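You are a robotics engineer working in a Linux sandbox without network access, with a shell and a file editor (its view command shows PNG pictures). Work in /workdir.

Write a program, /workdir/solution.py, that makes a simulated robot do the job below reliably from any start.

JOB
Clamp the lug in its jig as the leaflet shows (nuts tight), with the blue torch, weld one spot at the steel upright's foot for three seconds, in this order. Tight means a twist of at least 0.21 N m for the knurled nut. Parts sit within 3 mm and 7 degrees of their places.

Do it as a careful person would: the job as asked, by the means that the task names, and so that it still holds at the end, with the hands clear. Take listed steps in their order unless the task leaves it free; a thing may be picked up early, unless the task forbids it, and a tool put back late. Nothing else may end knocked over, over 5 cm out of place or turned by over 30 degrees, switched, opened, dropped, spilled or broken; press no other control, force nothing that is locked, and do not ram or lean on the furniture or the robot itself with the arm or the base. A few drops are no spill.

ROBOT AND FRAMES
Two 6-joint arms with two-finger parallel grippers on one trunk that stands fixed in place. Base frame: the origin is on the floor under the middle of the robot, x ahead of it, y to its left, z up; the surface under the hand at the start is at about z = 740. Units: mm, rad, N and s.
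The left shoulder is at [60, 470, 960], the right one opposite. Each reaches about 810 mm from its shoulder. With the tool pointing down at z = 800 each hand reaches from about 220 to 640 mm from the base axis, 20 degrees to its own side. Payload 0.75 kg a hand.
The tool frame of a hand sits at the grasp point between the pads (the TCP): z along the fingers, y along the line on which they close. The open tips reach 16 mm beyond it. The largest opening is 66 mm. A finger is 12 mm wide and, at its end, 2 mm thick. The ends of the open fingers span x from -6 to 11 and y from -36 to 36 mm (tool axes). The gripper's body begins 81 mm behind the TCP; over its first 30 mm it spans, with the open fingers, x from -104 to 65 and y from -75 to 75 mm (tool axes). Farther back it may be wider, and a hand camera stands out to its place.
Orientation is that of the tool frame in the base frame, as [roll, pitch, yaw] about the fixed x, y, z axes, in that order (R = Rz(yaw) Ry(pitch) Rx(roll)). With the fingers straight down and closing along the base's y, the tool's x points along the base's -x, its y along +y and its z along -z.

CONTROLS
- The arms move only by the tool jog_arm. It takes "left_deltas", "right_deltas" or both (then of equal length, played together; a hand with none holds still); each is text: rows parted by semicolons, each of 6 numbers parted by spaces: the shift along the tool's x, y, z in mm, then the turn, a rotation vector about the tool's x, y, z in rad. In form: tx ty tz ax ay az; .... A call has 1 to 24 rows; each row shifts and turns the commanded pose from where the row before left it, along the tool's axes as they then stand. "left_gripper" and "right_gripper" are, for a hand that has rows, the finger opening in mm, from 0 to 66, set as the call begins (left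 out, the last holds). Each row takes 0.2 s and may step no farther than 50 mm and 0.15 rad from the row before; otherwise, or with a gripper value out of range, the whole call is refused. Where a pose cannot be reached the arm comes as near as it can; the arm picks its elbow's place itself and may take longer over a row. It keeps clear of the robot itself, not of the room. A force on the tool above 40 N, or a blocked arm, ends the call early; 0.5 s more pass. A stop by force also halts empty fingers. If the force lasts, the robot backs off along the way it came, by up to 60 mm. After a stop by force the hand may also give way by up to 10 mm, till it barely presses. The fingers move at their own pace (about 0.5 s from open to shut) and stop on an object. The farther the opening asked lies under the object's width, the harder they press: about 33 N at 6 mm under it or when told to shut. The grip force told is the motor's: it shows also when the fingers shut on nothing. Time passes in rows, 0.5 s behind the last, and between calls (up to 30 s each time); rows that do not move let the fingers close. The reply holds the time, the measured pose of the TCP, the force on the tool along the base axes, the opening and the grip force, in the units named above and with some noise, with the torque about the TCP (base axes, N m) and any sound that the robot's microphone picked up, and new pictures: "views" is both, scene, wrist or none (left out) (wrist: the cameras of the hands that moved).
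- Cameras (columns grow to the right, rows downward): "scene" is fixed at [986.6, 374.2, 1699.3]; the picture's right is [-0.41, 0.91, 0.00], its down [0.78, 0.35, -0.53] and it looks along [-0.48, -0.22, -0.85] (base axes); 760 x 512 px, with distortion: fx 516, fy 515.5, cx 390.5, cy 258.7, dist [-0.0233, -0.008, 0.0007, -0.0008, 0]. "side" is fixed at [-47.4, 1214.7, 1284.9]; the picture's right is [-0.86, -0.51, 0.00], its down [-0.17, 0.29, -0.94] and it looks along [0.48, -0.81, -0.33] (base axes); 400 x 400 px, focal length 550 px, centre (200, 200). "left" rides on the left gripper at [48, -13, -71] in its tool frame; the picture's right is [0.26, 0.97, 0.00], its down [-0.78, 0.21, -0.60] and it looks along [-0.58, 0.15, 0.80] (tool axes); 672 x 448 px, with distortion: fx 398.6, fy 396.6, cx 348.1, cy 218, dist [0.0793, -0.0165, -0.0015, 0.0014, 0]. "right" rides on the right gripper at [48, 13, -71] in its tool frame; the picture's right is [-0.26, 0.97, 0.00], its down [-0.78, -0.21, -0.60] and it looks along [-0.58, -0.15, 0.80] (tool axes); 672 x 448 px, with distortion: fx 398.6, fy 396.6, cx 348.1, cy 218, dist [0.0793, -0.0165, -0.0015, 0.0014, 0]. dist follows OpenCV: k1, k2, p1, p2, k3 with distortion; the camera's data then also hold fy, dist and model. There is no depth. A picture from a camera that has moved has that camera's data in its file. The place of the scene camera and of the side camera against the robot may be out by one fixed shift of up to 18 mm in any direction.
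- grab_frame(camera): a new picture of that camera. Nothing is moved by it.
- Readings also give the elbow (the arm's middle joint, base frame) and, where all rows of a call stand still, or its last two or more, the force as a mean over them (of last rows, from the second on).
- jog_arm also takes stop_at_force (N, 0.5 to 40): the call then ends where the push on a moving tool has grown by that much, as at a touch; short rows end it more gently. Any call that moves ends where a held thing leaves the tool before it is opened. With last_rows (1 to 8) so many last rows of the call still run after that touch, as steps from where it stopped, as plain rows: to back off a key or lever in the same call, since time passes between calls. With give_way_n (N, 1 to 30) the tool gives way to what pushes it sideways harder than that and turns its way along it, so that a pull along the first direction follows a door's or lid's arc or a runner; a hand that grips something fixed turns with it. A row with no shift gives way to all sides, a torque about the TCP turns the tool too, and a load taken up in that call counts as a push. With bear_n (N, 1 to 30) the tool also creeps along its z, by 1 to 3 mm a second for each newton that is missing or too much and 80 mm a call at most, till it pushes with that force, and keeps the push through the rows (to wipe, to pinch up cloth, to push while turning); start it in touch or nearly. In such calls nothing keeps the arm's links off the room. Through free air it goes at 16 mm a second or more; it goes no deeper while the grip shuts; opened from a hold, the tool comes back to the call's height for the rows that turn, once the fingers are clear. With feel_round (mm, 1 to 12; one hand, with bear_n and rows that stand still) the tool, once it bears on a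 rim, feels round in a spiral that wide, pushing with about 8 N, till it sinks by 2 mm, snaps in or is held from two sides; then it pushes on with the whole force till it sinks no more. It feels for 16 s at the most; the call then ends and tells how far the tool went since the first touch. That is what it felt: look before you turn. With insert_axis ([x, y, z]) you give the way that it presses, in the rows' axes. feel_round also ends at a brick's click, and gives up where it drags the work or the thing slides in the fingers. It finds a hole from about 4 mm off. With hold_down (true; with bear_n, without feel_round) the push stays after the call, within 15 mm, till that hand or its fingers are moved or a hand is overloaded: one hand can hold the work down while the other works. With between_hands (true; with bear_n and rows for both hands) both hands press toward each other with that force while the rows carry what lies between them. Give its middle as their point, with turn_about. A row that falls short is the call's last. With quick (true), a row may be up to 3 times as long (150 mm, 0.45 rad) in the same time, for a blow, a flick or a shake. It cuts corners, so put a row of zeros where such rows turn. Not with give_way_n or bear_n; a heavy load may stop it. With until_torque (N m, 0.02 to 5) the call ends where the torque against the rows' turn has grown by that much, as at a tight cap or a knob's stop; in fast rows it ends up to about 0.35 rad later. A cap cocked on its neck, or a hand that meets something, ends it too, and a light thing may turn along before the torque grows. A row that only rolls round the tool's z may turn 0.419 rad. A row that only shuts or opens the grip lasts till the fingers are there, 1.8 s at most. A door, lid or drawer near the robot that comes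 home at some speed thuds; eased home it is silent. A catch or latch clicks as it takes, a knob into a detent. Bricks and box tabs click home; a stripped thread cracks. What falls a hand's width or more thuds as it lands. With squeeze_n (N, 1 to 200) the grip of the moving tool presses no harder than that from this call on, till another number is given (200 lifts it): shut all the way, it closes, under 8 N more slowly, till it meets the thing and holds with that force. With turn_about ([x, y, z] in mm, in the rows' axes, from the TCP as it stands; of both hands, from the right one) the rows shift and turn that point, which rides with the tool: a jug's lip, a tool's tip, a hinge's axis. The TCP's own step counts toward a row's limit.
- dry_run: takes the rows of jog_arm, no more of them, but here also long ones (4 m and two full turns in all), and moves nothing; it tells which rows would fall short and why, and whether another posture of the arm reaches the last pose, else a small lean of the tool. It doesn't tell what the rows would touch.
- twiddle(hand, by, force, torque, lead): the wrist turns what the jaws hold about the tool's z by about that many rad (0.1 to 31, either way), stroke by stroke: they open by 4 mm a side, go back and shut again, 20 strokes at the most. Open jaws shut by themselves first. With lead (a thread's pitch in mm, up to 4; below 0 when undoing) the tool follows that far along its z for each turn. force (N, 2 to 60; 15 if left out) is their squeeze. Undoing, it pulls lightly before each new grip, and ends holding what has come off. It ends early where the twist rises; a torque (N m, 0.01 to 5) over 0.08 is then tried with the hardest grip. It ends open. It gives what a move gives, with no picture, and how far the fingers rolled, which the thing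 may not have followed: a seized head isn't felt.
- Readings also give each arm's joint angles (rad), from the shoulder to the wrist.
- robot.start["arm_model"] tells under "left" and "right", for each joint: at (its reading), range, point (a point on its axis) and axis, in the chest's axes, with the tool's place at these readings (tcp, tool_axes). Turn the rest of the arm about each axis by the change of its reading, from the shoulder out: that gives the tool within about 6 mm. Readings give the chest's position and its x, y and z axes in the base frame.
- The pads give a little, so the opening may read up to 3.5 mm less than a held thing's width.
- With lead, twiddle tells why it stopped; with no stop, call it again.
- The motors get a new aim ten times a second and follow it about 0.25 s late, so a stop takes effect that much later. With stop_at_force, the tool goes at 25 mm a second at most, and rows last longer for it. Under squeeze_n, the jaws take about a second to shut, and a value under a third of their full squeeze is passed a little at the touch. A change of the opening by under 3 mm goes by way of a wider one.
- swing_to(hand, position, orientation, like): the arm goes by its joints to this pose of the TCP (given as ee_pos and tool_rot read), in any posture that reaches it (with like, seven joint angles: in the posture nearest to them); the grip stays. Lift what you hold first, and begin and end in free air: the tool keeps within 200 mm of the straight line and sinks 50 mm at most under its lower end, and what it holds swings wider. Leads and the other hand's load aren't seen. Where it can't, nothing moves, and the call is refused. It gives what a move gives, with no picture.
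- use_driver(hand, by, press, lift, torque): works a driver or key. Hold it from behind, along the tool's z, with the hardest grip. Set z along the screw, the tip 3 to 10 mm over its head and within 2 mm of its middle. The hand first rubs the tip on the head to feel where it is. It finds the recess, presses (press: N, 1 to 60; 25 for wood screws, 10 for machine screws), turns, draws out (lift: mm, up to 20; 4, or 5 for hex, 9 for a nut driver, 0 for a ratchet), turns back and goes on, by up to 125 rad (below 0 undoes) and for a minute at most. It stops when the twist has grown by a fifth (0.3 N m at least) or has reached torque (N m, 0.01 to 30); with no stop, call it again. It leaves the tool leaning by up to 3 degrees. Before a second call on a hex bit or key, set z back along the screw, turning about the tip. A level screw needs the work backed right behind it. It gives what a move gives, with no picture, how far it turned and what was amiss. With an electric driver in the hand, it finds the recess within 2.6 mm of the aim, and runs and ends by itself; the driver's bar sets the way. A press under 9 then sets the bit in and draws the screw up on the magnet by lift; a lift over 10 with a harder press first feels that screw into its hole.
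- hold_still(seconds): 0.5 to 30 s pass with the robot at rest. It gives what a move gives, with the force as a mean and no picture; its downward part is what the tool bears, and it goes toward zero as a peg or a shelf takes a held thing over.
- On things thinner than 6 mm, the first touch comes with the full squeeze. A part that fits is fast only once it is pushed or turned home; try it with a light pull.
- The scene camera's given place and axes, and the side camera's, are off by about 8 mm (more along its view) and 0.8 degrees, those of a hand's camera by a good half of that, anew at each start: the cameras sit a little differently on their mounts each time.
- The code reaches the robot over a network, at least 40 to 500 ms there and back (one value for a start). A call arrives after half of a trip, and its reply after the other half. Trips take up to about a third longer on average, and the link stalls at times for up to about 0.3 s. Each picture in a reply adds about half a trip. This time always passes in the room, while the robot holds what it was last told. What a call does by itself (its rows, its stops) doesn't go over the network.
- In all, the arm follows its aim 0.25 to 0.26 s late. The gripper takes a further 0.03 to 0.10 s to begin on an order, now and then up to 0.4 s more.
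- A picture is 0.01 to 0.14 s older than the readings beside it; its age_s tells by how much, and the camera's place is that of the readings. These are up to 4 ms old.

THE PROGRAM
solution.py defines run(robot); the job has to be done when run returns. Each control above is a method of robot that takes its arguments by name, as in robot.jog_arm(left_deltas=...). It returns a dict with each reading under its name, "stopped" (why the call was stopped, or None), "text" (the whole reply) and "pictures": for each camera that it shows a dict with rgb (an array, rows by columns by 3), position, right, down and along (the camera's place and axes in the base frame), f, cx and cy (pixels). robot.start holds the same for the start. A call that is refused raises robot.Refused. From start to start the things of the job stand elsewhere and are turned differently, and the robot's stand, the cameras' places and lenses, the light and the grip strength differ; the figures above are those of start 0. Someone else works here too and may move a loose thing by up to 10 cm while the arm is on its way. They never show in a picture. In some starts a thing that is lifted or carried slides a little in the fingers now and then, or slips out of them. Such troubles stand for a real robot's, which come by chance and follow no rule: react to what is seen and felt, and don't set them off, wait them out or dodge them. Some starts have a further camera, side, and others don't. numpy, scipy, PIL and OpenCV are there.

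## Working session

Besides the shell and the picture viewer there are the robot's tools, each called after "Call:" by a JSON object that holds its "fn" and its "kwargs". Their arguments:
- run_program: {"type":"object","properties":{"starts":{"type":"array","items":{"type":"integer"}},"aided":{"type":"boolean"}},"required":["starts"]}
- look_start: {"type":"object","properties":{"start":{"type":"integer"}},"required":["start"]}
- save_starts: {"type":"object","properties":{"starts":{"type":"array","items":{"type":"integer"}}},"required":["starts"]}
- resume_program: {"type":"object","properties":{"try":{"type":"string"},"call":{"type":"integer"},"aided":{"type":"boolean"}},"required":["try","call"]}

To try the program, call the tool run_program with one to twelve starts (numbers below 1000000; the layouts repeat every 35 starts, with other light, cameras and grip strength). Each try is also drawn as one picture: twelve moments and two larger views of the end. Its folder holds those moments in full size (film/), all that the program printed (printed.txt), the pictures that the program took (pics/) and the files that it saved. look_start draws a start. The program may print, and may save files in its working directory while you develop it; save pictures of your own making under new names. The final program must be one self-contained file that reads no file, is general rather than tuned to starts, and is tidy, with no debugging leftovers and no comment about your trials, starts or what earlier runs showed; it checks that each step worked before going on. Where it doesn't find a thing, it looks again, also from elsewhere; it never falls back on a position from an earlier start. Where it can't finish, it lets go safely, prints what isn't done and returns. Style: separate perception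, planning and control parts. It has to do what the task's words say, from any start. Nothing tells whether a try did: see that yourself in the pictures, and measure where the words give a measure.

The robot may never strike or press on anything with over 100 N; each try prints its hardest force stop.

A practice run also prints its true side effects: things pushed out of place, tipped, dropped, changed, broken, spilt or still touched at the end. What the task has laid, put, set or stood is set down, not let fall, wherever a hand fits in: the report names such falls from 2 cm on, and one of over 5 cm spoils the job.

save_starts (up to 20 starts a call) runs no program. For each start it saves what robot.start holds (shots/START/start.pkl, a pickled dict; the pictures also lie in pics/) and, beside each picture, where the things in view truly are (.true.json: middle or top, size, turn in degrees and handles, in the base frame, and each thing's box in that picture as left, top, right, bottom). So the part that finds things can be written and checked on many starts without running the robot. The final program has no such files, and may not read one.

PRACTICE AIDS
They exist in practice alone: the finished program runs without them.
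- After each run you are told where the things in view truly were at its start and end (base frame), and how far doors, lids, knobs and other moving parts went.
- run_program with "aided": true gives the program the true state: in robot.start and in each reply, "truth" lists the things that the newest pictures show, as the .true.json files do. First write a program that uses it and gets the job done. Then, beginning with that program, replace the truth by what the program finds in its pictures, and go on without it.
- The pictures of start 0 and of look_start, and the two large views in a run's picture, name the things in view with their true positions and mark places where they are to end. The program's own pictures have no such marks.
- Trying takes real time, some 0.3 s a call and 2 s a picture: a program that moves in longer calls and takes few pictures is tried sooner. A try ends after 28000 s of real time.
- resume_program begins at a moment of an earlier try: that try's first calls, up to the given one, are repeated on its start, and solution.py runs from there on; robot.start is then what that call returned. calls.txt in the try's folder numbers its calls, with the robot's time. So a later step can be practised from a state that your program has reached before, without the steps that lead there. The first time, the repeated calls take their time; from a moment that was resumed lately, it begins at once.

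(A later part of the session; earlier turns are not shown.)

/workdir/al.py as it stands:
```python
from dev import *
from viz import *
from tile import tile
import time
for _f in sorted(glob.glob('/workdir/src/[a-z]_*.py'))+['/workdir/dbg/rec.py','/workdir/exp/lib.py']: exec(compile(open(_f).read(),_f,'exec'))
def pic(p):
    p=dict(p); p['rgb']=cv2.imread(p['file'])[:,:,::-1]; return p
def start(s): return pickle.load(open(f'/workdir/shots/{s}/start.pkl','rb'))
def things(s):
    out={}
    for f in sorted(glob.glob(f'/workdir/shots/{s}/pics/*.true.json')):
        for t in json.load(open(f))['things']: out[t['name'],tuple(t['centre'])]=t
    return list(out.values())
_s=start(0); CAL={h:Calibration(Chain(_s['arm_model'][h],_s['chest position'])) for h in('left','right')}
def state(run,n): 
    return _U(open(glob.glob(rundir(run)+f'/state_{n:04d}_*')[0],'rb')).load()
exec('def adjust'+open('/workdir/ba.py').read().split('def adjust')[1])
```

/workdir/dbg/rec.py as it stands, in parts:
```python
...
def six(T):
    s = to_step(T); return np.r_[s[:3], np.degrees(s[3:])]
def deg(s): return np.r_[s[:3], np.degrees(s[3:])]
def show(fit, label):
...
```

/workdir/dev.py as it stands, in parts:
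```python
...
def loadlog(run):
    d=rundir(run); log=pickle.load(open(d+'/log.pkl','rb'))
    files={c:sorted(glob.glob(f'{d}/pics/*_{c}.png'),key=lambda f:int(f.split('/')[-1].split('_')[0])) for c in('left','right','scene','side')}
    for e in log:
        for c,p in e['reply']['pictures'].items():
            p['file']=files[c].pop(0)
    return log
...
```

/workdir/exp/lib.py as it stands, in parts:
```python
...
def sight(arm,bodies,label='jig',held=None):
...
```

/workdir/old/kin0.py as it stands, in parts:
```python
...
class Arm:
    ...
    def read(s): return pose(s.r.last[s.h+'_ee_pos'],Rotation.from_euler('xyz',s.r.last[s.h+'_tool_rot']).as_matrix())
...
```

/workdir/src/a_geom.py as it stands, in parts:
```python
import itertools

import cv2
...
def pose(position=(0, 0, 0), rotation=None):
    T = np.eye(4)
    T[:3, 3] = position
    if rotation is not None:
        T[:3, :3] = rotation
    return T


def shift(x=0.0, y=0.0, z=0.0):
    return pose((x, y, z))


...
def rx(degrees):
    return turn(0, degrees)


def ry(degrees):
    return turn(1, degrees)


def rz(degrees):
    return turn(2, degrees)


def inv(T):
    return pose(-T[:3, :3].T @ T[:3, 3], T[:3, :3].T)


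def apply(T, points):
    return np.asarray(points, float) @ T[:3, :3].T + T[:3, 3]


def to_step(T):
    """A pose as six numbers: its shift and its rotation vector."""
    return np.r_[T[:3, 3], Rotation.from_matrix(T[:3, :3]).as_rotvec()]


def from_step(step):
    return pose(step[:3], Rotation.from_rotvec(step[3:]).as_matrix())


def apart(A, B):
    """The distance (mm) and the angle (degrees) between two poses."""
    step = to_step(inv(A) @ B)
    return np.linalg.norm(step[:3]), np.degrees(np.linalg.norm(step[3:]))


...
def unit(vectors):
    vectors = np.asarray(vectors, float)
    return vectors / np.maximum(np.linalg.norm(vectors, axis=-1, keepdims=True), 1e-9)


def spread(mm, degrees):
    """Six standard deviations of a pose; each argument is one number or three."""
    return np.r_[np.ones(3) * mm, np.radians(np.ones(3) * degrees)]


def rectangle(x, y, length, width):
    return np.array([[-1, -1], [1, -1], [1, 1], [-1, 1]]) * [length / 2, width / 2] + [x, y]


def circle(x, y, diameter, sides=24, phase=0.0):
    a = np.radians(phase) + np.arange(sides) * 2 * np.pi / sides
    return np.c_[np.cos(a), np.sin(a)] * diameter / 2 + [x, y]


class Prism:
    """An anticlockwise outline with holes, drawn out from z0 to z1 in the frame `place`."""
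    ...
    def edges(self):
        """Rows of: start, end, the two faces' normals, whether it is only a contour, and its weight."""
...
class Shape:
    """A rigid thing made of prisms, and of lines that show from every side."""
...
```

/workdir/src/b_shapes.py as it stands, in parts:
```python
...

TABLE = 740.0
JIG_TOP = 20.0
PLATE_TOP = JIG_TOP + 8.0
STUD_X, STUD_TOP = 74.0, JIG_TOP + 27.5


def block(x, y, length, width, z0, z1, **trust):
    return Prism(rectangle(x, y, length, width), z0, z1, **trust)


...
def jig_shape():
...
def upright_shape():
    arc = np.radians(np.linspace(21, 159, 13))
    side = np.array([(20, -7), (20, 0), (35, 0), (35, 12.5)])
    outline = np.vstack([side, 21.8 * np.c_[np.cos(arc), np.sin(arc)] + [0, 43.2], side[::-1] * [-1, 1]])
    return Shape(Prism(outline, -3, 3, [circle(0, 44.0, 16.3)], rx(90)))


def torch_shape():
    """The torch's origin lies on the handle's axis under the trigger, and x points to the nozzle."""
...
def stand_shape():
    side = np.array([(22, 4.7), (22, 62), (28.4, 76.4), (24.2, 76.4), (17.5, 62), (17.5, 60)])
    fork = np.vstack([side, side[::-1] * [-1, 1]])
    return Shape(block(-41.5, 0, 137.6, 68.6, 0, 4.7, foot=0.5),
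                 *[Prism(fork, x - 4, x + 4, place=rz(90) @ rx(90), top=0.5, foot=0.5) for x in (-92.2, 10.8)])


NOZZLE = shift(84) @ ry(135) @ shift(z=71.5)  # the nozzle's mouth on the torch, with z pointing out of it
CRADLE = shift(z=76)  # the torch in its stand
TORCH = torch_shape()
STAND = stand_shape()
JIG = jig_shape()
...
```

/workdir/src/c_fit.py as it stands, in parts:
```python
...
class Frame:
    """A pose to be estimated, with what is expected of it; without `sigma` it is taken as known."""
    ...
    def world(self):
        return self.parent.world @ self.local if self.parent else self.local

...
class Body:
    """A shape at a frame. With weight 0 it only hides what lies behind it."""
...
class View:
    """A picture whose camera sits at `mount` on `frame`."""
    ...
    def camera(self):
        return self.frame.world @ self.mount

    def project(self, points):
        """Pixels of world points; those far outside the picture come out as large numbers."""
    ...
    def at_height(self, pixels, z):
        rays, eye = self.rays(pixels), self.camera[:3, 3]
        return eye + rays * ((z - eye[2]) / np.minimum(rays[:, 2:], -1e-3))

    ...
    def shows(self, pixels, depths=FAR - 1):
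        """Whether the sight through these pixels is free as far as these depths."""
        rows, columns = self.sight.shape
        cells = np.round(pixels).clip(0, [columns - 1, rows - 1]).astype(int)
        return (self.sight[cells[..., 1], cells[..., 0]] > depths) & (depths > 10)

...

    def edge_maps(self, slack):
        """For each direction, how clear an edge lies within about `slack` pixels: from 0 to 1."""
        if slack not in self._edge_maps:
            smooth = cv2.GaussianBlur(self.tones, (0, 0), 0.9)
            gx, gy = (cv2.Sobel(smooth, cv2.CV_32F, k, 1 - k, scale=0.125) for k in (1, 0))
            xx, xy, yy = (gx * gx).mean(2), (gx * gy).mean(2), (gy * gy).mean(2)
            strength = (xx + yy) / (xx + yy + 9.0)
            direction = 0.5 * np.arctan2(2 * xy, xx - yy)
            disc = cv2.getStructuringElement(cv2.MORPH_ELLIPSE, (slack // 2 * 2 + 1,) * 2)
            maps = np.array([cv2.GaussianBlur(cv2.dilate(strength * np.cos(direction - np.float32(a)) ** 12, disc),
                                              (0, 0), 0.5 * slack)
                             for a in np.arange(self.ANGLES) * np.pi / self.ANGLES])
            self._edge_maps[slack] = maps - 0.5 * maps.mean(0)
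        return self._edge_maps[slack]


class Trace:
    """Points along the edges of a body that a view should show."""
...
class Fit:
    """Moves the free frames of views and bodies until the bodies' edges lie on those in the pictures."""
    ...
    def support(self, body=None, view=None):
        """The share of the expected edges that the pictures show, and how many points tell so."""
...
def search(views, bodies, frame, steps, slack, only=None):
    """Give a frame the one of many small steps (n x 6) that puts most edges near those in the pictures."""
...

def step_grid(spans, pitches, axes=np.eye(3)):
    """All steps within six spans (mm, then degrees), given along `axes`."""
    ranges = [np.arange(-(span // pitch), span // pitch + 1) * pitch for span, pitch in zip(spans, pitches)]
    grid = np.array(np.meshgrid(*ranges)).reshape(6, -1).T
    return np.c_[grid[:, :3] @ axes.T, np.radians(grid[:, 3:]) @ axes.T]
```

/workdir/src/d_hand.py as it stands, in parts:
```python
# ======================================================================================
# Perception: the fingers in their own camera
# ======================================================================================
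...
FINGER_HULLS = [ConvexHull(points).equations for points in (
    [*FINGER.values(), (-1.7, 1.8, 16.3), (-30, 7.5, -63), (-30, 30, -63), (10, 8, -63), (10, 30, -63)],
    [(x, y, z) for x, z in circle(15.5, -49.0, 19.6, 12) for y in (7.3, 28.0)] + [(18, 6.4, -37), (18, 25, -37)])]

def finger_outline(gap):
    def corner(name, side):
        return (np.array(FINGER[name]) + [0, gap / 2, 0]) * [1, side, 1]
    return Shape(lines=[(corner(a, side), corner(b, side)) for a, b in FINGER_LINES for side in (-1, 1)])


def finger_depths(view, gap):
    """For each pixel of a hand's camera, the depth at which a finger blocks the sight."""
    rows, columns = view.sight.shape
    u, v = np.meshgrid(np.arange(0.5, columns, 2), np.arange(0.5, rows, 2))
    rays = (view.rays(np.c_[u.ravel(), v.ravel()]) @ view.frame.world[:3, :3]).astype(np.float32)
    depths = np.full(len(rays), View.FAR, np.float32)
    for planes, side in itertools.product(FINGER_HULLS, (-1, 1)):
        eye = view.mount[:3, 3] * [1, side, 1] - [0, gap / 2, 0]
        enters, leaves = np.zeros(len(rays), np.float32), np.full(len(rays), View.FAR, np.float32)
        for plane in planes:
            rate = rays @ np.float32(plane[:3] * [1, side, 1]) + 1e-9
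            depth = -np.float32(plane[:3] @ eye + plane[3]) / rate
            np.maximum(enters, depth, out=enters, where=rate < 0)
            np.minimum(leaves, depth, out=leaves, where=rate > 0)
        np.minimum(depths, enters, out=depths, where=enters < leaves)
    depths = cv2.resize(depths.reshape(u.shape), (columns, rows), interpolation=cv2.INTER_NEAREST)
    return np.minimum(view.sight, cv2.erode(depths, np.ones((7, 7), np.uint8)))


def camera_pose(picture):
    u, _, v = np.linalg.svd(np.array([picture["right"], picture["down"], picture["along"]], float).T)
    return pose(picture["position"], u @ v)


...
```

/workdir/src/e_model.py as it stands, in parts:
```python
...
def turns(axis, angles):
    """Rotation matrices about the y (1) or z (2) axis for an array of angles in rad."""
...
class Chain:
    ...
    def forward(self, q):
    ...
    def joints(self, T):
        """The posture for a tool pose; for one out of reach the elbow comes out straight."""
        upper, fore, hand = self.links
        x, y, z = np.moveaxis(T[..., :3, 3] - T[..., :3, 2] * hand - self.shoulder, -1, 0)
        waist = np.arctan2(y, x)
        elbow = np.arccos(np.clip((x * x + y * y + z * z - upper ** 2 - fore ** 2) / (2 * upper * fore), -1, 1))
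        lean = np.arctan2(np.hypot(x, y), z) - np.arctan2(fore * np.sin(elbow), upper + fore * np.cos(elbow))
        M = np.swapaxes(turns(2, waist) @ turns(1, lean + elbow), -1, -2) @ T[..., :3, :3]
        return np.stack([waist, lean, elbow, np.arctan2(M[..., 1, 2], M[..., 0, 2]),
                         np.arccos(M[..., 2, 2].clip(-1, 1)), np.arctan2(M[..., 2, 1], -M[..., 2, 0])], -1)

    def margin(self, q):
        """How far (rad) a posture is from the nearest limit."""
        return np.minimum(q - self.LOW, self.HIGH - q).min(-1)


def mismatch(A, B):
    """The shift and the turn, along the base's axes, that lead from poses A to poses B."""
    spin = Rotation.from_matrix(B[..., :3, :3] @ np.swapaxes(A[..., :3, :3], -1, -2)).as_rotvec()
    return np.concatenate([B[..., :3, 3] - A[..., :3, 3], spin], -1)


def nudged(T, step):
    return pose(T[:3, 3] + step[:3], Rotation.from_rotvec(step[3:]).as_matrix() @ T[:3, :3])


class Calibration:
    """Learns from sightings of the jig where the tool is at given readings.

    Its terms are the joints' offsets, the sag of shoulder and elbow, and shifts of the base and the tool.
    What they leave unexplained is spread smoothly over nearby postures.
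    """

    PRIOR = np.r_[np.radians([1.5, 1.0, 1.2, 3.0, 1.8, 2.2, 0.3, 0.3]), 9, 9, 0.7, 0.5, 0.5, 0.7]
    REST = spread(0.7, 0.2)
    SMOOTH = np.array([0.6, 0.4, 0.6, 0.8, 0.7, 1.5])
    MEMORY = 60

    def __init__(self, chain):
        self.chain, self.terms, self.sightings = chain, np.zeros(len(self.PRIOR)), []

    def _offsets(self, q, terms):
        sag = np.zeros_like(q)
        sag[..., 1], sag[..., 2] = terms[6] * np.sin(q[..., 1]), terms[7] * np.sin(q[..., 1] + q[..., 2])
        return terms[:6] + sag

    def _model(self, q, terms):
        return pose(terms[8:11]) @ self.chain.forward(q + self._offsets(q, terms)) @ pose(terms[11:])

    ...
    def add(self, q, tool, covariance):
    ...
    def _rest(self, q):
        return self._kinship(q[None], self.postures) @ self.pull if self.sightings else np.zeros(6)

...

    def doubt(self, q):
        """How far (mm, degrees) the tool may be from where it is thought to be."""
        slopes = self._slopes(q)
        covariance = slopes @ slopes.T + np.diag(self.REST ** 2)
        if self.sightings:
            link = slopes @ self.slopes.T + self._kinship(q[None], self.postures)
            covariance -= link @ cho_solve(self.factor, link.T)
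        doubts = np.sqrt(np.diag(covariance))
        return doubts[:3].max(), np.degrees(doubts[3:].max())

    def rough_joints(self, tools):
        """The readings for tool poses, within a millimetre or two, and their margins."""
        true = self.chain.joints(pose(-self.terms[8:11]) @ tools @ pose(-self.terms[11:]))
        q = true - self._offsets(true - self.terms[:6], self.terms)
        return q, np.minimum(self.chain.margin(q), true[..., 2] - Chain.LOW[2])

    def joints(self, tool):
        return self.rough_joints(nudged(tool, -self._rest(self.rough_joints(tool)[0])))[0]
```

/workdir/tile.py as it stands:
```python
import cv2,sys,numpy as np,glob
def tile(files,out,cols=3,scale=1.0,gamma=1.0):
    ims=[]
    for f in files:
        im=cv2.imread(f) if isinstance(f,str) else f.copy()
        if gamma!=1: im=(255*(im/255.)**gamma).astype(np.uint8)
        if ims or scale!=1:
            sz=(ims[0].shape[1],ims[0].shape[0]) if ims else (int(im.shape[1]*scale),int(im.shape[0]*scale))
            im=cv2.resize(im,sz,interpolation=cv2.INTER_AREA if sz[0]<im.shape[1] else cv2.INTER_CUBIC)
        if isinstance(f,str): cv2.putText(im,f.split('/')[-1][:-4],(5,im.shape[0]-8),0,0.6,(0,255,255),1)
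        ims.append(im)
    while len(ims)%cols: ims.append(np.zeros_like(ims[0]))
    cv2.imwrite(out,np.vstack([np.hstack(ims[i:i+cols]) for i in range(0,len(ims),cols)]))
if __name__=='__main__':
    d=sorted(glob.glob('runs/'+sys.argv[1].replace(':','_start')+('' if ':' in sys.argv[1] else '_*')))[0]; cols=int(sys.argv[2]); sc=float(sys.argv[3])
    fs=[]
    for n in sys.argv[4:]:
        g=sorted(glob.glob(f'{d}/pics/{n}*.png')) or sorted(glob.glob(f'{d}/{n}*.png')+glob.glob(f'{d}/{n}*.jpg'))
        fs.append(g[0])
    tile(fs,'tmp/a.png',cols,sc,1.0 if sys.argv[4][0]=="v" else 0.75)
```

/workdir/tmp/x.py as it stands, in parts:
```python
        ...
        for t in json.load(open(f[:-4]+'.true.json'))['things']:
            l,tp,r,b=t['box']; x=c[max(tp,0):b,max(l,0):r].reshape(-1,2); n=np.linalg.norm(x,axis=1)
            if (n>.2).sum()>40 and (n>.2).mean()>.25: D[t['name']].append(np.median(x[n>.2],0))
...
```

View /workdir/tmp/a.png

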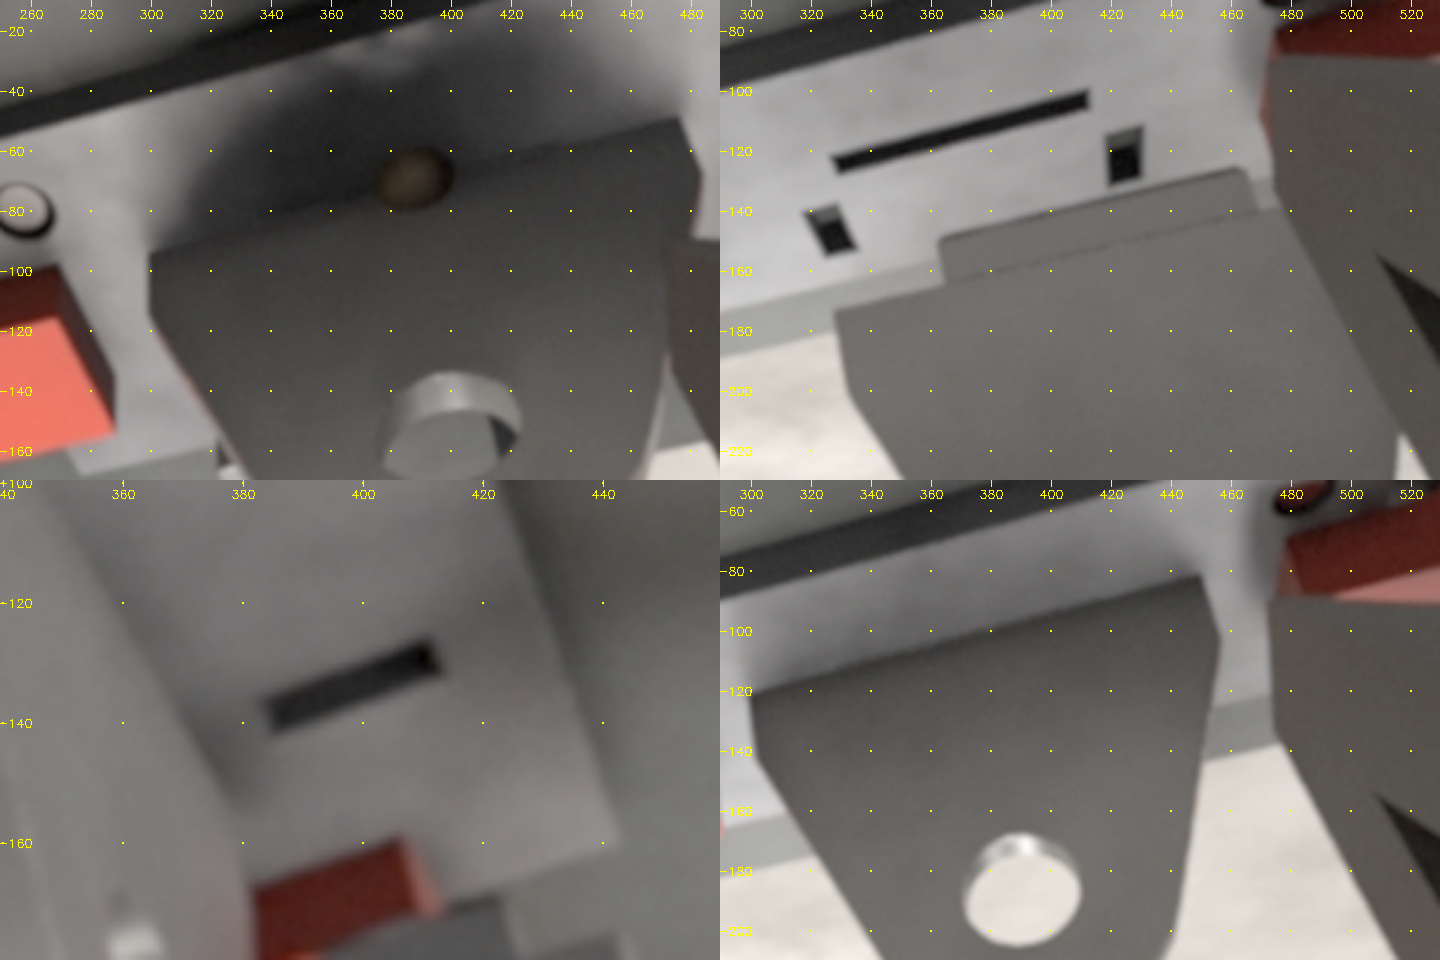

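```bash
cd /workdir; sed -i "s/l,tp,r,b=t\['box'\]/l,tp,r,b=t.get('box',(0,0,1,1))/" tmp/x.py; python3 - < tmp/x.py
```

```text
[[-0.01  0.03  0.1 ]
 [ 0.02  0.06  0.12]]
slotted plate 24 [0.14 0.16 0.17 0.18 0.19] [0.16 0.24 0.26 0.28 0.29]
steel upright 14 [0.13 0.14 0.15 0.17 0.18] [0.19 0.19 0.21 0.29 0.29]
gusset 54 [0.15 0.16 0.17 0.18 0.2 ] [0.23 0.24 0.27 0.3  0.31]
strap clamp 72 [0.54 0.7  0.81 0.91 0.94] [0.04 0.07 0.1  0.14 0.15]
slotted board 24 [0.15 0.17 0.18 0.19 0.19] [0.24 0.26 0.29 0.3  0.31]
knurled nut 61 [0.06 0.13 0.16 0.16 0.17] [0.44 0.62 0.66 0.68 0.7 ]
blue torch trigger 29 [-0.09  0.15  0.18  0.19  0.2 ] [-0.2   0.7   0.94  1.06  1.12]
blue torch 2 [0.37 0.37 0.37 0.37 0.37] [0.26 0.26 0.27 0.27 0.27]
```

```bash
cd /workdir; cat > tmp/x.py <<'E'
from al import *
from scipy.optimize import least_squares
np.set_printoptions(precision=1)
for s in (0,2,5,11,17,32):
    st=start(s); print(s,[(st[h+'_ee_pos'],np.degrees(st[h+'_tool_rot']).round(1)) for h in('left','right')],st['chest position'])
log=[e for e in loadlog('006:17') if e['n']<=68]+[e for e in loadlog('007:17') if 68<e['n']<=133]+[e for e in loadlog('010:17') if 133<e['n']<=253]
for h in('left','right'):
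    ch=CAL[h].chain; P=lambda r:pose(r[h+'_ee_pos'],Rotation.from_euler('xyz',r[h+'_tool_rot']).as_matrix())
    C=P(log[0]['reply']); C0=C; rows=[]; hd=np.zeros(6); ql=ch.joints(C)
    for e in log[1:]:
        d=e['args'].get(h+'_deltas')
        if not d: continue
        for r in d.split(';'): C=C@from_step(np.array(r.split(),float))
        q=ch.joints(P(e['reply'])); hd=np.where(abs(q-ql)>.004,np.sign(q-ql),hd); rows.append((e['n'],C,q,hd,abs(q-ql)>.004)); ql=q
    n,C,q,hd,mv=map(np.array,zip(*rows))
    def res(x,ret=0):
        lag=(ch.joints(C0@from_step(x)@inv(C0)@C)-q)*1000; out=[]; co=[]
        for j in range(6):
            A=np.c_[np.ones(len(n)),hd[:,j]]
            if j==1: A=np.c_[A,np.sin(q[:,1]),np.sin(q[:,1])*hd[:,1]]
            c=np.linalg.lstsq(A[mv[:,j]],lag[mv[:,j],j],rcond=None)[0]; out.append((lag[:,j]-A@c)*mv[:,j]); co.append(c)
        return (np.array(out).T,co) if ret else np.concatenate(out)
    x=least_squares(res,np.zeros(6),x_scale=[1,1,1,.01,.01,.01],loss='soft_l1',f_scale=2).x
    print(h,'before',res(0*x,1)[0].std(0),'after',res(x,1)[0].std(0),deg(x),res(x,1)[1]); T=C0@from_step(x); print(T[:3,3],Rotation.from_matrix(T[:3,:3]).as_euler('xyz',degrees=True).round(2))
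    if h=='left':
        r=res(x,1)[0]
        for k in range(0,len(n),15): print(n[k],r[k:k+15].mean(0),r[k:k+15].std(0))
E
python3 - < tmp/x.py
```

```text
0 [([374.1, 186.5, 1000.7], array([179.1,  -0.9, 179.9])), ([279.4, -72.6, 1045.5], array([-178.9,   -0.5, -179.8]))] [0.2, 0.0, 959.9]
2 [([336.8, 706.0, 1081.8], array([-179. ,   -1.2, -179.8])), ([321.4, -145.9, 1056.0], array([-179.3,   -0.7, -179.7]))] [0.0, -0.1, 959.9]
5 [([262.4, 122.3, 1080.8], array([179.1,  -0.6, 179.9])), ([334.3, -112.4, 1026.7], array([-179.1,   -0.7, -179.7]))] [-0.0, -0.2, 960.0]
11 [([316.2, 725.8, 1004.9], array([-179. ,   -1.1, -179.8])), ([383.9, -162.3, 965.4], array([-179.2,   -0.9, -179.8]))] [0.1, -0.1, 960.2]
17 [([311.0, 169.8, 1090.5], array([179.1,  -0.8, 179.9])), ([275.7, -86.1, 1055.6], array([-178.9,   -0.5, -179.7]))] [-0.0, 0.1, 960.1]
32 [([321.8, 719.6, 982.6], array([-179. ,   -1.1, -179.9])), ([373.9, -185.2, 1012.6], array([-179.2,   -0.9, -179.7]))] [-0.0, 0.1, 959.9]
left before [ 4.1  6.  10.8  7.8  7.1  7.6] after [4.1 3.9 7.3 5.1 5.  6.7] [-4.9  0.5 -5.3  0.8 -0.8 -0.2] [array([6.2, 5.1]), array([  4.2,   8.6, -24.2,   7.4]), array([-15.6,   5.4]), array([3.5, 1.9]), array([-1.9,  1.6]), array([2.2, 4.3])]
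[ 315.9  170.2 1095.8] [ 179.9   -0.  -180. ]
1 [ 1.3  1.7 -3.  -0.9  1.2  3. ] [1.9 2.5 4.4 1.6 3.  4.5]
34 [-0.4  3.9 -4.9  2.6  2.  -6.9] [0.9 4.4 4.8 6.6 2.4 9.9]
51 [ 0.6  0.1 -5.7 -1.5  0.6  6.5] [1.2 3.5 7.7 5.4 1.7 4.9]
70 [-0.4  3.2 -5.2  3.2  3.9 -3.7] [1.3 2.8 5.  4.9 4.7 7.3]
88 [ 0.1  2.1 -3.5  0.1  2.1  1.5] [0.3 2.2 6.7 1.6 4.5 3.3]
107 [ 0.4  1.7  2.1  4.   0.1 -1.8] [1.  2.9 4.  3.9 6.  5.1]
124 [ 0.1 -2.7  3.3  1.2 -1.  -3. ] [1.  2.9 4.3 3.5 3.7 4.5]
142 [-2.8 -1.1 -0.9  1.3 -0.9 -0.2] [12.6  2.5  6.3  3.9  5.1  5. ]
173 [ 0.4 -2.7  2.1 -1.5 -0.1 -1.6] [1.4 2.2 4.  3.  5.3 3.4]
201 [-0.1 -3.9  8.8 -1.5 -3.4  0.4] [0.4 3.9 8.2 2.7 6.  2.1]
223 [ 0.9 -1.9  6.6 -5.7 -4.3  4.9] [1.6 2.  5.  6.4 4.3 7. ]
251 [ 0.  -1.4  1.6 -5.5 -1.5  4.6] [0.  1.5 2.3 6.6 3.1 5.9]
right before [2.1 2.2 6.1 4.  5.1 4.1] after [1.5 2.1 4.3 3.3 3.8 3.7] [-9.8 -5.7 -7.1 -1.1 -0.7  1.4] [array([-25.1,   5.4]), array([  4.8,  19. , -26. ,  -8.9]), array([-11.9,   8.6]), array([-2.7,  5.4]), array([-1.7,  1.8]), array([-1.7,  8.6])]
[ 285.6  -91.7 1062.7] [-179.9    0.1  178.9]
```

```bash
cd /workdir; mkdir -p old/src1; cp src/*.py old/src1/; python3 - <<'E'
s=open('src/a_geom.py').read()
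s=s.replace('import itertools\n','''"""Clamps the lug in its jig and tacks the upright's foot.

The world's origin lies on the table under the middle of the jig, with x along the jig and away from the robot.
"""
import copy
import itertools
from dataclasses import dataclass
''')
s=s.replace('''def to_step(T):''','''def apply_each(poses, points):
    return points @ np.swapaxes(poses[..., :3, :3], -1, -2) + poses[..., None, :3, 3]


def to_step(T):''')
open('src/a_geom.py','w').write(s)

s=open('src/b_shapes.py').read()
s=s.replace('TABLE = 740.0\n','').replace('STUD_X, STUD_TOP = 74.0','STUD_X, STUD_TOP = 73.7')
s=s[:s.index('TORCH = torch_shape()')]+'''

@dataclass(eq=False)
class Kind:
    name: str
    shape: Shape
    tint: tuple = None  # the logarithms of red over green and of green over blue
    pinches: tuple = ()  # points where the fingertips can hold it
    headings: tuple = (0, 180)  # bearings (degrees) square to the line on which the fingers close
    width: float = 0.0  # between the fingers
    twins: tuple = (0,)  # turns about z that leave it the same
    foot: float = 0.0  # how far it reaches below its origin
    entry: float = 0.0  # how high above its seat it meets its pins or its slot


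JIG = Kind("jig", jig_shape())
STAND = Kind("stand", stand_shape())
BOARD = Kind("board", Shape(block(0, 0, 190, 190, 0, 7.7), block(0, 45, 190, 80, 7.7, 16.2)), tint=(0.18, 0.29))
PLATE = Kind("plate", Shape(Prism(rectangle(0, 0, 120, 58), 0, 8, foot=0.5, holes=[
    circle(-48, -19, 8.6), circle(48, -19, 8.6), rectangle(0, -6, 40.6, 6.6),
    rectangle(-25, 12, 6.6, 16.6), rectangle(25, 12, 6.6, 16.6)])), pinches=[(0, 0, 6)], width=58, entry=7)
CLAMP = Kind("clamp", Shape(Prism(rectangle(0, 0, 62, 22), 0, 12, [circle(-4, 0, 9), circle(20, 0, 7)])),
             tint=(0.8, 0.1), pinches=[(0, 0, 7), (0, 0, 9)], width=22, entry=19.5)
NUT = Kind("nut", Shape(Prism(circle(0, 0, 29.0), 6, 18, [circle(0, 0, 9.2)]), Prism(circle(0, 0, 16.4), 0, 6, top=0)),
           tint=(0.16, 0.66), pinches=[(0, 0, 12)], headings=range(0, 360, 20), twins=range(0, 360, 15), width=29.5,
           entry=8)
UPRIGHT = Kind("upright", upright_shape(), pinches=[(0, 0, 56)], width=6, twins=(0, 180), foot=7, entry=7)
GUSSET = Kind("gusset", Shape(Prism([(-15, 0), (-8, 0), (-8, -7), (8, -7), (8, 0), (15, 0), (15, 10.5), (-5, 37),
                                     (-15, 37)], -3, 3, place=rz(90) @ rx(90))),
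              pinches=[(0, -3, 16)], headings=(-90, 90), width=6, foot=7, entry=7)
TORCH = Kind("torch", torch_shape(), tint=(-0.3, -0.4), pinches=[(-45, 0, -5)], width=32, entry=17)

# What stands together at the start; the first of each set is found by its colour.
SETS = {BOARD: [(BOARD, shift()), (PLATE, shift(0, -50, 20)), (UPRIGHT, shift(-60, 45, 16) @ rz(90)),
                (GUSSET, shift(0, 45.5, 16)), (GUSSET, shift(60, 45.5, 16))],
        TORCH: [(TORCH, CRADLE), (STAND, shift())],
        CLAMP: [(CLAMP, shift())],
        NUT: [(NUT, shift())]}

# The leaflet: each part and its seat on the jig, in order.
LEAFLET = [(PLATE, shift(z=JIG_TOP)),
           (CLAMP, shift(STUD_X + 4, 0, PLATE_TOP)), (CLAMP, rz(180) @ shift(STUD_X + 4, 0, PLATE_TOP)),
           (NUT, shift(STUD_X, 0, PLATE_TOP + 12)), (NUT, shift(-STUD_X, 0, PLATE_TOP + 12)),
           (UPRIGHT, shift(0, -6, PLATE_TOP)),
           (GUSSET, shift(25, 12.3, PLATE_TOP)), (GUSSET, shift(-25, 12.3, PLATE_TOP))]
CORNER = np.array([0.0, -9.0, PLATE_TOP])  # the upright's foot, on the side without gussets

'''
s=s.replace('''NOZZLE = shift(84) @ ry(135) @ shift(z=71.5)  # the nozzle's mouth on the torch, with z pointing out of it
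CRADLE = shift(z=76)  # the torch in its stand

''','').replace('''JIG_TOP + 27.5
''','''JIG_TOP + 27.5
NOZZLE = shift(84) @ ry(135) @ shift(z=71.5)  # the nozzle's mouth on the torch, with z pointing out of it
CRADLE = shift(z=76)  # the torch in its stand
''')
open('src/b_shapes.py','w').write(s)

s=open('src/c_fit.py').read()
s=s.replace('''    def edge_maps(self, slack):''','''    def tinted(self, tint):
        """Which pixels have a tint, with the picture's commonest one taken as grey."""
        logs = np.log(cv2.GaussianBlur(self.rgb.astype(np.float32), (0, 0), 1.2) + 8)
        tints = logs[..., :2] - logs[..., 1:]
        plain = np.abs(tints - 0.05).max(-1) < 0.15
        tints -= np.median(tints[plain], 0) if plain.any() else 0
        along, across = tints @ unit(tint), tints @ unit([-tint[1], tint[0]])
        return (along > 0.55 * np.linalg.norm(tint)) & (np.abs(across) < 0.03 + 0.17 * along)

    def edge_maps(self, slack):''')
s=s.replace('''def step_grid(''','''def hunt(view, bodies, frame, span, yaws, pitch):
    """Shift and turn a level frame on the table to where its bodies' outlines match the picture best."""
    above = copy.copy(view)
    above.frame, above.mount = Frame(frame.world @ shift(z=400) @ rx(180)), np.eye(4)
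    above.sight = np.full_like(view.sight, View.FAR)
    traces = [Trace(above, body, bodies, spacing=2 * pitch) for body in bodies]
    points = np.vstack([apply(inv(frame.world) @ t.body.frame.world, t.local) for t in traces])
    ways = np.vstack([np.c_[t.tangents * [1, -1], np.zeros(len(t.local))] for t in traces])
    weights = np.concatenate([t.weights for t in traces])
    chosen = np.searchsorted(np.cumsum(weights), (np.arange(100) + 0.5) * weights.sum() / 100)
    maps = view.edge_maps(int(np.clip(1.3 * pitch * view.focal[0] / view.depths(frame.world[:3, 3]), 3, 16)))
    maps = np.where(view.sight == View.FAR, maps, np.float32(0.15))
    shifts = step_grid([span, span, 0, 0, 0, 0], [pitch] * 6)[:, :3]
    options = []
    for yaw in yaws:
        start, end = (view.project(apply(frame.world, (apply(rz(yaw), p[chosen]) + shifts[:, None]).reshape(-1, 3)))
                      for p in (points, points + ways))
        layer = np.round((np.arctan2(*(end - start).T[::-1]) / np.pi + 0.5) * view.ANGLES).astype(int) % view.ANGLES
        u, v = np.round(start).clip(0, np.array(maps.shape[:0:-1]) - 1).astype(int).T
        scores = maps[layer, v, u].reshape(len(shifts), -1).mean(1)
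        options.append((scores.max(), yaw, scores.argmax()))
    _, yaw, best = max(options)
    frame.local = frame.expected = frame.local @ pose(shifts[best]) @ rz(yaw)


def step_grid(''')
open('src/c_fit.py','w').write(s)

s=open('src/d_hand.py').read()
a,b=s.index('def finger_depths'),s.index('def camera_pose')
s=s[:a]+'''def hand_blocks(eye, rays, tool, gap, hulls):
    """How many times its length each ray goes from the eye before it meets a hand."""
    rays = (rays @ tool[:3, :3]).astype(np.float32)
    depths = np.full(len(rays), View.FAR, np.float32)
    for planes, side in itertools.product(hulls, (-1, 1)):
        origin = apply(inv(tool), eye) * [1, side, 1] - [0, gap / 2, 0]
        enters, leaves = np.zeros(len(rays), np.float32), np.full(len(rays), View.FAR, np.float32)
        for plane in planes:
            rate = rays @ np.float32(plane[:3] * [1, side, 1]) + 1e-9
            depth = -np.float32(plane[:3] @ origin + plane[3]) / rate
            np.maximum(enters, depth, out=enters, where=rate < 0)
            np.minimum(leaves, depth, out=leaves, where=rate > 0)
        np.minimum(depths, enters, out=depths, where=enters < leaves)
    return depths


def mask_hand(view, tool, gap, hulls):
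    """Note in a view where a hand blocks the sight."""
    rows, columns = view.sight.shape
    u, v = np.meshgrid(np.arange(0.5, columns, 2), np.arange(0.5, rows, 2))
    depths = hand_blocks(view.camera[:3, 3], view.rays(np.c_[u.ravel(), v.ravel()]), tool, gap, hulls)
    depths = cv2.resize(depths.reshape(u.shape), (columns, rows), interpolation=cv2.INTER_NEAREST)
    view.sight = np.minimum(view.sight, cv2.erode(depths, np.ones((7, 7), np.uint8)))


'''+s[b:]
s=s.replace('''

def finger_outline''','''HAND_BODY = np.array([(x, y, z) for y in (0, 22) for x, z in (
    (40, -66), (58, -66), (65, -81), (-65, -88), (-105, -96), (-114, -116), (-35, -200), (35, -200), (35, -140))]
    + [(22, 52, -81), (-35, 52, -81)], float)
HAND_HULLS = FINGER_HULLS + [ConvexHull(HAND_BODY - [0, 15, 0]).equations]


def finger_outline''').replace('the fingers in their own camera','the hands in the pictures')
open('src/d_hand.py','w').write(s)

s=open('src/e_model.py').read()
s=s.replace("for one out of reach the elbow comes out straight","for one out of reach the elbow comes out nearly straight").replace("(2 * upper * fore), -1, 1))","(2 * upper * fore), -1, 0.99))")
s=s.replace('''    def margin(self, q):''','''    def elbow(self, q):
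        return self.shoulder + (turns(2, q[..., 0]) @ turns(1, q[..., 1]))[..., 2] * self.links[0]

    def margin(self, q):''')
s=s.replace('''    Its terms are the joints' offsets, the sag of shoulder and elbow, and shifts of the base and the tool.
    What they leave unexplained is spread smoothly over nearby postures.''','''    Its terms are the joints' offsets, the sag of shoulder and elbow, a shift and a turn of the base, and a shift
    of the tool. What they leave unexplained is spread smoothly over nearby postures.''')
s=s.replace("9, 9, 0.7, 0.5, 0.5, 0.7]","11, 11, 0.7, 2, 0.5, 0.5, 0.7]")
s=s.replace('''    def __init__(self, chain):
        self.chain, self.terms, self.sightings = chain, np.zeros(len(self.PRIOR)), []
''','''    def __init__(self, chain):
        self.chain, self.terms, self.sightings = chain, np.zeros(len(self.PRIOR)), []
        self.origin = np.array([450.0, 0.0, 740.0])  # the world's origin in the base frame, until the jig is found

    def _base(self, terms):
        return rz(terms[11]) @ pose(terms[8:11] - self.origin)
''')
s=s.replace("return pose(terms[8:11]) @ self.chain.forward(q + self._offsets(q, terms)) @ pose(terms[11:])","return self._base(terms) @ self.chain.forward(q + self._offsets(q, terms)) @ pose(terms[12:])")
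s=s.replace("self.chain.joints(pose(-self.terms[8:11]) @ tools @ pose(-self.terms[11:]))","self.chain.joints(inv(self._base(self.terms)) @ tools @ pose(-self.terms[12:]))")
s=s.replace('''    def doubt(self, q):''','''    def limbs(self, q):
        """The tool's poses and the elbow's places for an array of postures."""
        return self._model(q, self.terms), apply(self._base(self.terms), self.chain.elbow(q + self.terms[:6]))

    def doubt(self, q):''')
s=s.replace('''    def joints(self, tool):
        return self.rough_joints(nudged(tool, -self._rest(self.rough_joints(tool)[0])))[0]
''','''    def joints(self, tool):
        return self.rough_joints(nudged(tool, -self._rest(self.rough_joints(tool)[0])))[0]

    def margin(self, *tools):
        return np.min([self.rough_joints(tool)[1] for tool in tools], 0)
''')
open('src/e_model.py','w').write(s)
E
cat > src/f_bench.py <<'E'
# ======================================================================================
# Perception: the things on the table
# ======================================================================================

PAD = np.array([3.0, 0.0, 14.0])  # where the fingertips pinch, in the tool frame
WORK_AREA = np.array([[-280.0, -630.0], [290.0, 620.0]])
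SEEN = 0.45  # the share of a thing's edges that has to show


class Thing(Body):
    """A thing whose frame rides on a second one: the fingertips, or a level frame that a set of things shares."""

    def __init__(self, kind, base, local=np.eye(4)):
        super().__init__(kind.shape, Frame(local, None, base))
        self.kind = kind

    @property
    def place(self):
        return self.frame.world

    def rest_at(self, place):
        self.frame = Frame(np.eye(4), None, Frame(place))


def shown(fit, body=None, view=None, points=20):
    share, count = fit.support(body, view)
    return share > SEEN and count > points


class Bench:
    """What is known of the jig and of the things around it."""

    def __init__(self):
        self.jig = Thing(JIG, Frame(np.eye(4)))
        self.things = [self.jig]
        self.fixed = [self.jig]

    def loose(self, kind):
        return [t for t in self.things if t.kind is kind and t not in self.fixed]

    def besides(self, *things):
        return [t for t in self.things if t not in things]

    def set_of(self, thing):
        return [t for t in self.things if t.frame.parent is thing.frame.parent]

    def _with_hiders(self, things):
        return things + [Body(t.shape, t.frame, 0) for t in self.besides(*things)
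                         if any(apart(t.place, other.place)[0] < t.shape.size + 110 for other in things)]

    def find_jig(self, view):
        """Where the tool that took a view is in the jig's frame, if the view shows the jig."""
        jig = Body(JIG.shape, Frame(pose(view.at_height([view.centre * [1, 0.6]], 0)[0])))
        hunt(view, [jig], jig.frame, 170, np.arange(-18, 19, 3), 6)
        view.frame = Frame(inv(jig.frame.world) @ view.frame.world, spread([40, 40, 15], 5))
        search([view], [self.jig], view.frame, step_grid([6, 6, 18, 0, 0, 3], [2, 2, 3, 1, 1, 1]), 6)
        fit = Fit([view], [self.jig], (16, 12, 8, 6, 4, 3))
        show(fit, "find_jig"); note("find_jig", "%.2f %d" % fit.support())  #DBG
        return view.frame.world if shown(fit, points=120) and fit.support()[0] > 0.55 else None

    def spot(self, view, kind):
        """Look for a thing of a kind that isn't known yet, and add it with its set."""
        mask = (view.tinted(kind.tint) & (view.sight == View.FAR)).astype(np.uint8)
        for known in self.things:
            corners = apply(known.place, known.shape.edges[:, :3] * 1.15)
            if known.kind is kind and view.depths(corners).min() > 20:
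                cv2.fillConvexPoly(mask, cv2.convexHull(view.project(corners).astype(np.int32)), 0)
        _, _, stats, centres = cv2.connectedComponentsWithStats(mask)
        size = kind.shape.size
        for blob in 1 + np.argsort(-stats[1:, cv2.CC_STAT_AREA])[:6]:
            centre = view.at_height([centres[blob]], SETS[kind][0][1][2, 3] + 12)[0]
            extent = np.sqrt(stats[blob, cv2.CC_STAT_AREA]) * view.depths(centre) / view.focal[0]
            near = np.linalg.norm(centre - view.camera[:3, 3]) < 330 + size * 3
            if near and 0.3 * size < extent < 2 * size and np.all(centre[:2] == centre[:2].clip(*WORK_AREA)):
                base = Frame(shift(*centre[:2]))
                things = [Thing(member, base, local) for member, local in SETS[kind]]
                hunt(view, things, base, 0.5 * size, [0] if kind is NUT else range(0, 360, 5), size / 20)
                self.things += things
                if self.locate(view, things[0], 8):
                    return True
                self.things = self.besides(*things)
        return False

    def locate(self, view, thing, span):
        """Measure a resting thing anew, as the arm that took the view finds it; tells whether it is there."""
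        members, base = self.set_of(thing), thing.frame.parent
        bodies, before = self._with_hiders(members), (base.local, thing.frame.local)
        twist = 0 if thing.kind is NUT else span * 40 / max(t.shape.size for t in members)
        base.sigma = spread([20, 20, 2.5], [0.5, 0.5, 0.05 + 3 * twist])
        search([view], bodies, base, step_grid([span, span, 3, 0, 0, twist], [span / 8] * 2 + [3, 1, 1, twist / 4 + 0.01]), 5)
        if len(members) > 1 and thing.kind is not BOARD:
            thing.frame.sigma = spread([2, 1, 0.3], 0.7)
        fit = Fit([view], bodies, (8, 6, 4, 3))
        base.sigma = thing.frame.sigma = None
        show(fit, thing.kind.name); note("locate", thing.kind.name, six(thing.place), "moved", deg(mismatch(before[0] @ before[1], thing.place)), "%.2f %d" % fit.support(thing), "%.2f %d" % fit.support(), versus(thing))  #DBG
        if shown(fit, thing, points=15) and shown(fit) and self._coloured(view, thing):
            return True
        base.local, thing.frame.local = before
        return False

    @staticmethod
    def _coloured(view, thing):
        if thing.kind.tint is None:
            return True
        prism = thing.shape.prisms[0]
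        inside = prism.low + (prism.high - prism.low) * np.array(list(itertools.product((0.2, 0.35, 0.65, 0.8), repeat=3)))
        points = apply(thing.place @ prism.place, inside)
        pixels = view.project(points)
        u, v = np.round(pixels[view.shows(pixels, view.depths(points))]).astype(int).T
        return view.tinted(thing.kind.tint)[v, u].sum() > 0.3 * len(u)

    def watch(self, views, anchors, unsure=None, learn=True):
        """Place the arms' cameras by things at rest, and with them what the hands hold and one thing that may have moved.

        `views` maps arms to their views. With `learn`, sightings of the jig go into the arms' calibration.
        """
        held = [arm.held for arm in views if arm.held]
        for arm, view in views.items():
            if arm.held:
                arm.held.frame = Frame(pose(-PAD) @ arm.hold, None, Frame(pose(PAD), None, view.frame))
        bodies = self._with_hiders(anchors + held + [unsure] * (unsure is not None))
        for arm, view in views.items():
            mm, degrees = arm.calibration.doubt(arm.q)
            view.frame.sigma = spread(1.5 * mm + 0.7, 1.5 * degrees + 0.15)
            if mm > 2.5 or degrees > 0.7:
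                spans = np.repeat([min(12, 3 * mm), min(10, 3 * degrees)], 3)
                search([view], bodies, view.frame, step_grid(spans, np.maximum(spans / [1, 1, 1, 6, 6, 3], 1)), 12, anchors)
            search([view], bodies, view.frame, step_grid([3, 3, 4, 1.5, 1.5, 2], [1.5, 1.5, 2, 0.75, 0.75, 1]), 4, anchors)
        slips = [(thing.frame.parent, spread([3, 0.4, 3], [1, 8, 1]), step_grid([6, 0, 6, 0, 14, 0], [1, 1, 1, 1, 2, 1]))
                 for thing in held]
        if unsure:
            slips.append((unsure.frame, spread([2, 2, 6], [2, 2, 0.1 if unsure.kind is NUT else 4]),
                          step_grid([3, 3, 10, 0, 0, 0], [1] * 6)))
        for frame, sigma, steps in slips:
            frame.sigma = sigma
            search(views.values(), bodies, frame, steps, 4, held + [unsure] * (unsure is not None))
        fit = Fit(list(views.values()), bodies, (8, 6, 4, 3))
        for arm, view in views.items():
            tool = view.frame.world
            if learn and shown(fit, self.jig, view, 60) and shown(fit, None, view):
                axes = np.kron(np.eye(2), tool[:3, :3])
                arm.calibration.add(arm.q, tool, axes @ view.frame.covariance @ axes.T)
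            if arm.held:
                arm.hold = inv(tool) @ arm.held.place
            note("watch", arm.hand, "moved", deg(mismatch(view.frame.expected, tool)), ["%.2f %d" % fit.support(t, view) for t in [anchors[0], None] + held + [unsure] * (unsure is not None)], "F", arm.force)  #DBG
        for t in held + [unsure] * (unsure is not None): note("   ", t.kind.name, six(t.place), "slip", six(inv(t.frame.parent.expected) @ t.frame.parent.local), versus(t))  #DBG
        show(fit, "watch")  #DBG
        for frame in [view.frame for view in views.values()] + [slip[0] for slip in slips]:
            frame.sigma = None
        return fit


E
```

```text
(no output)
```

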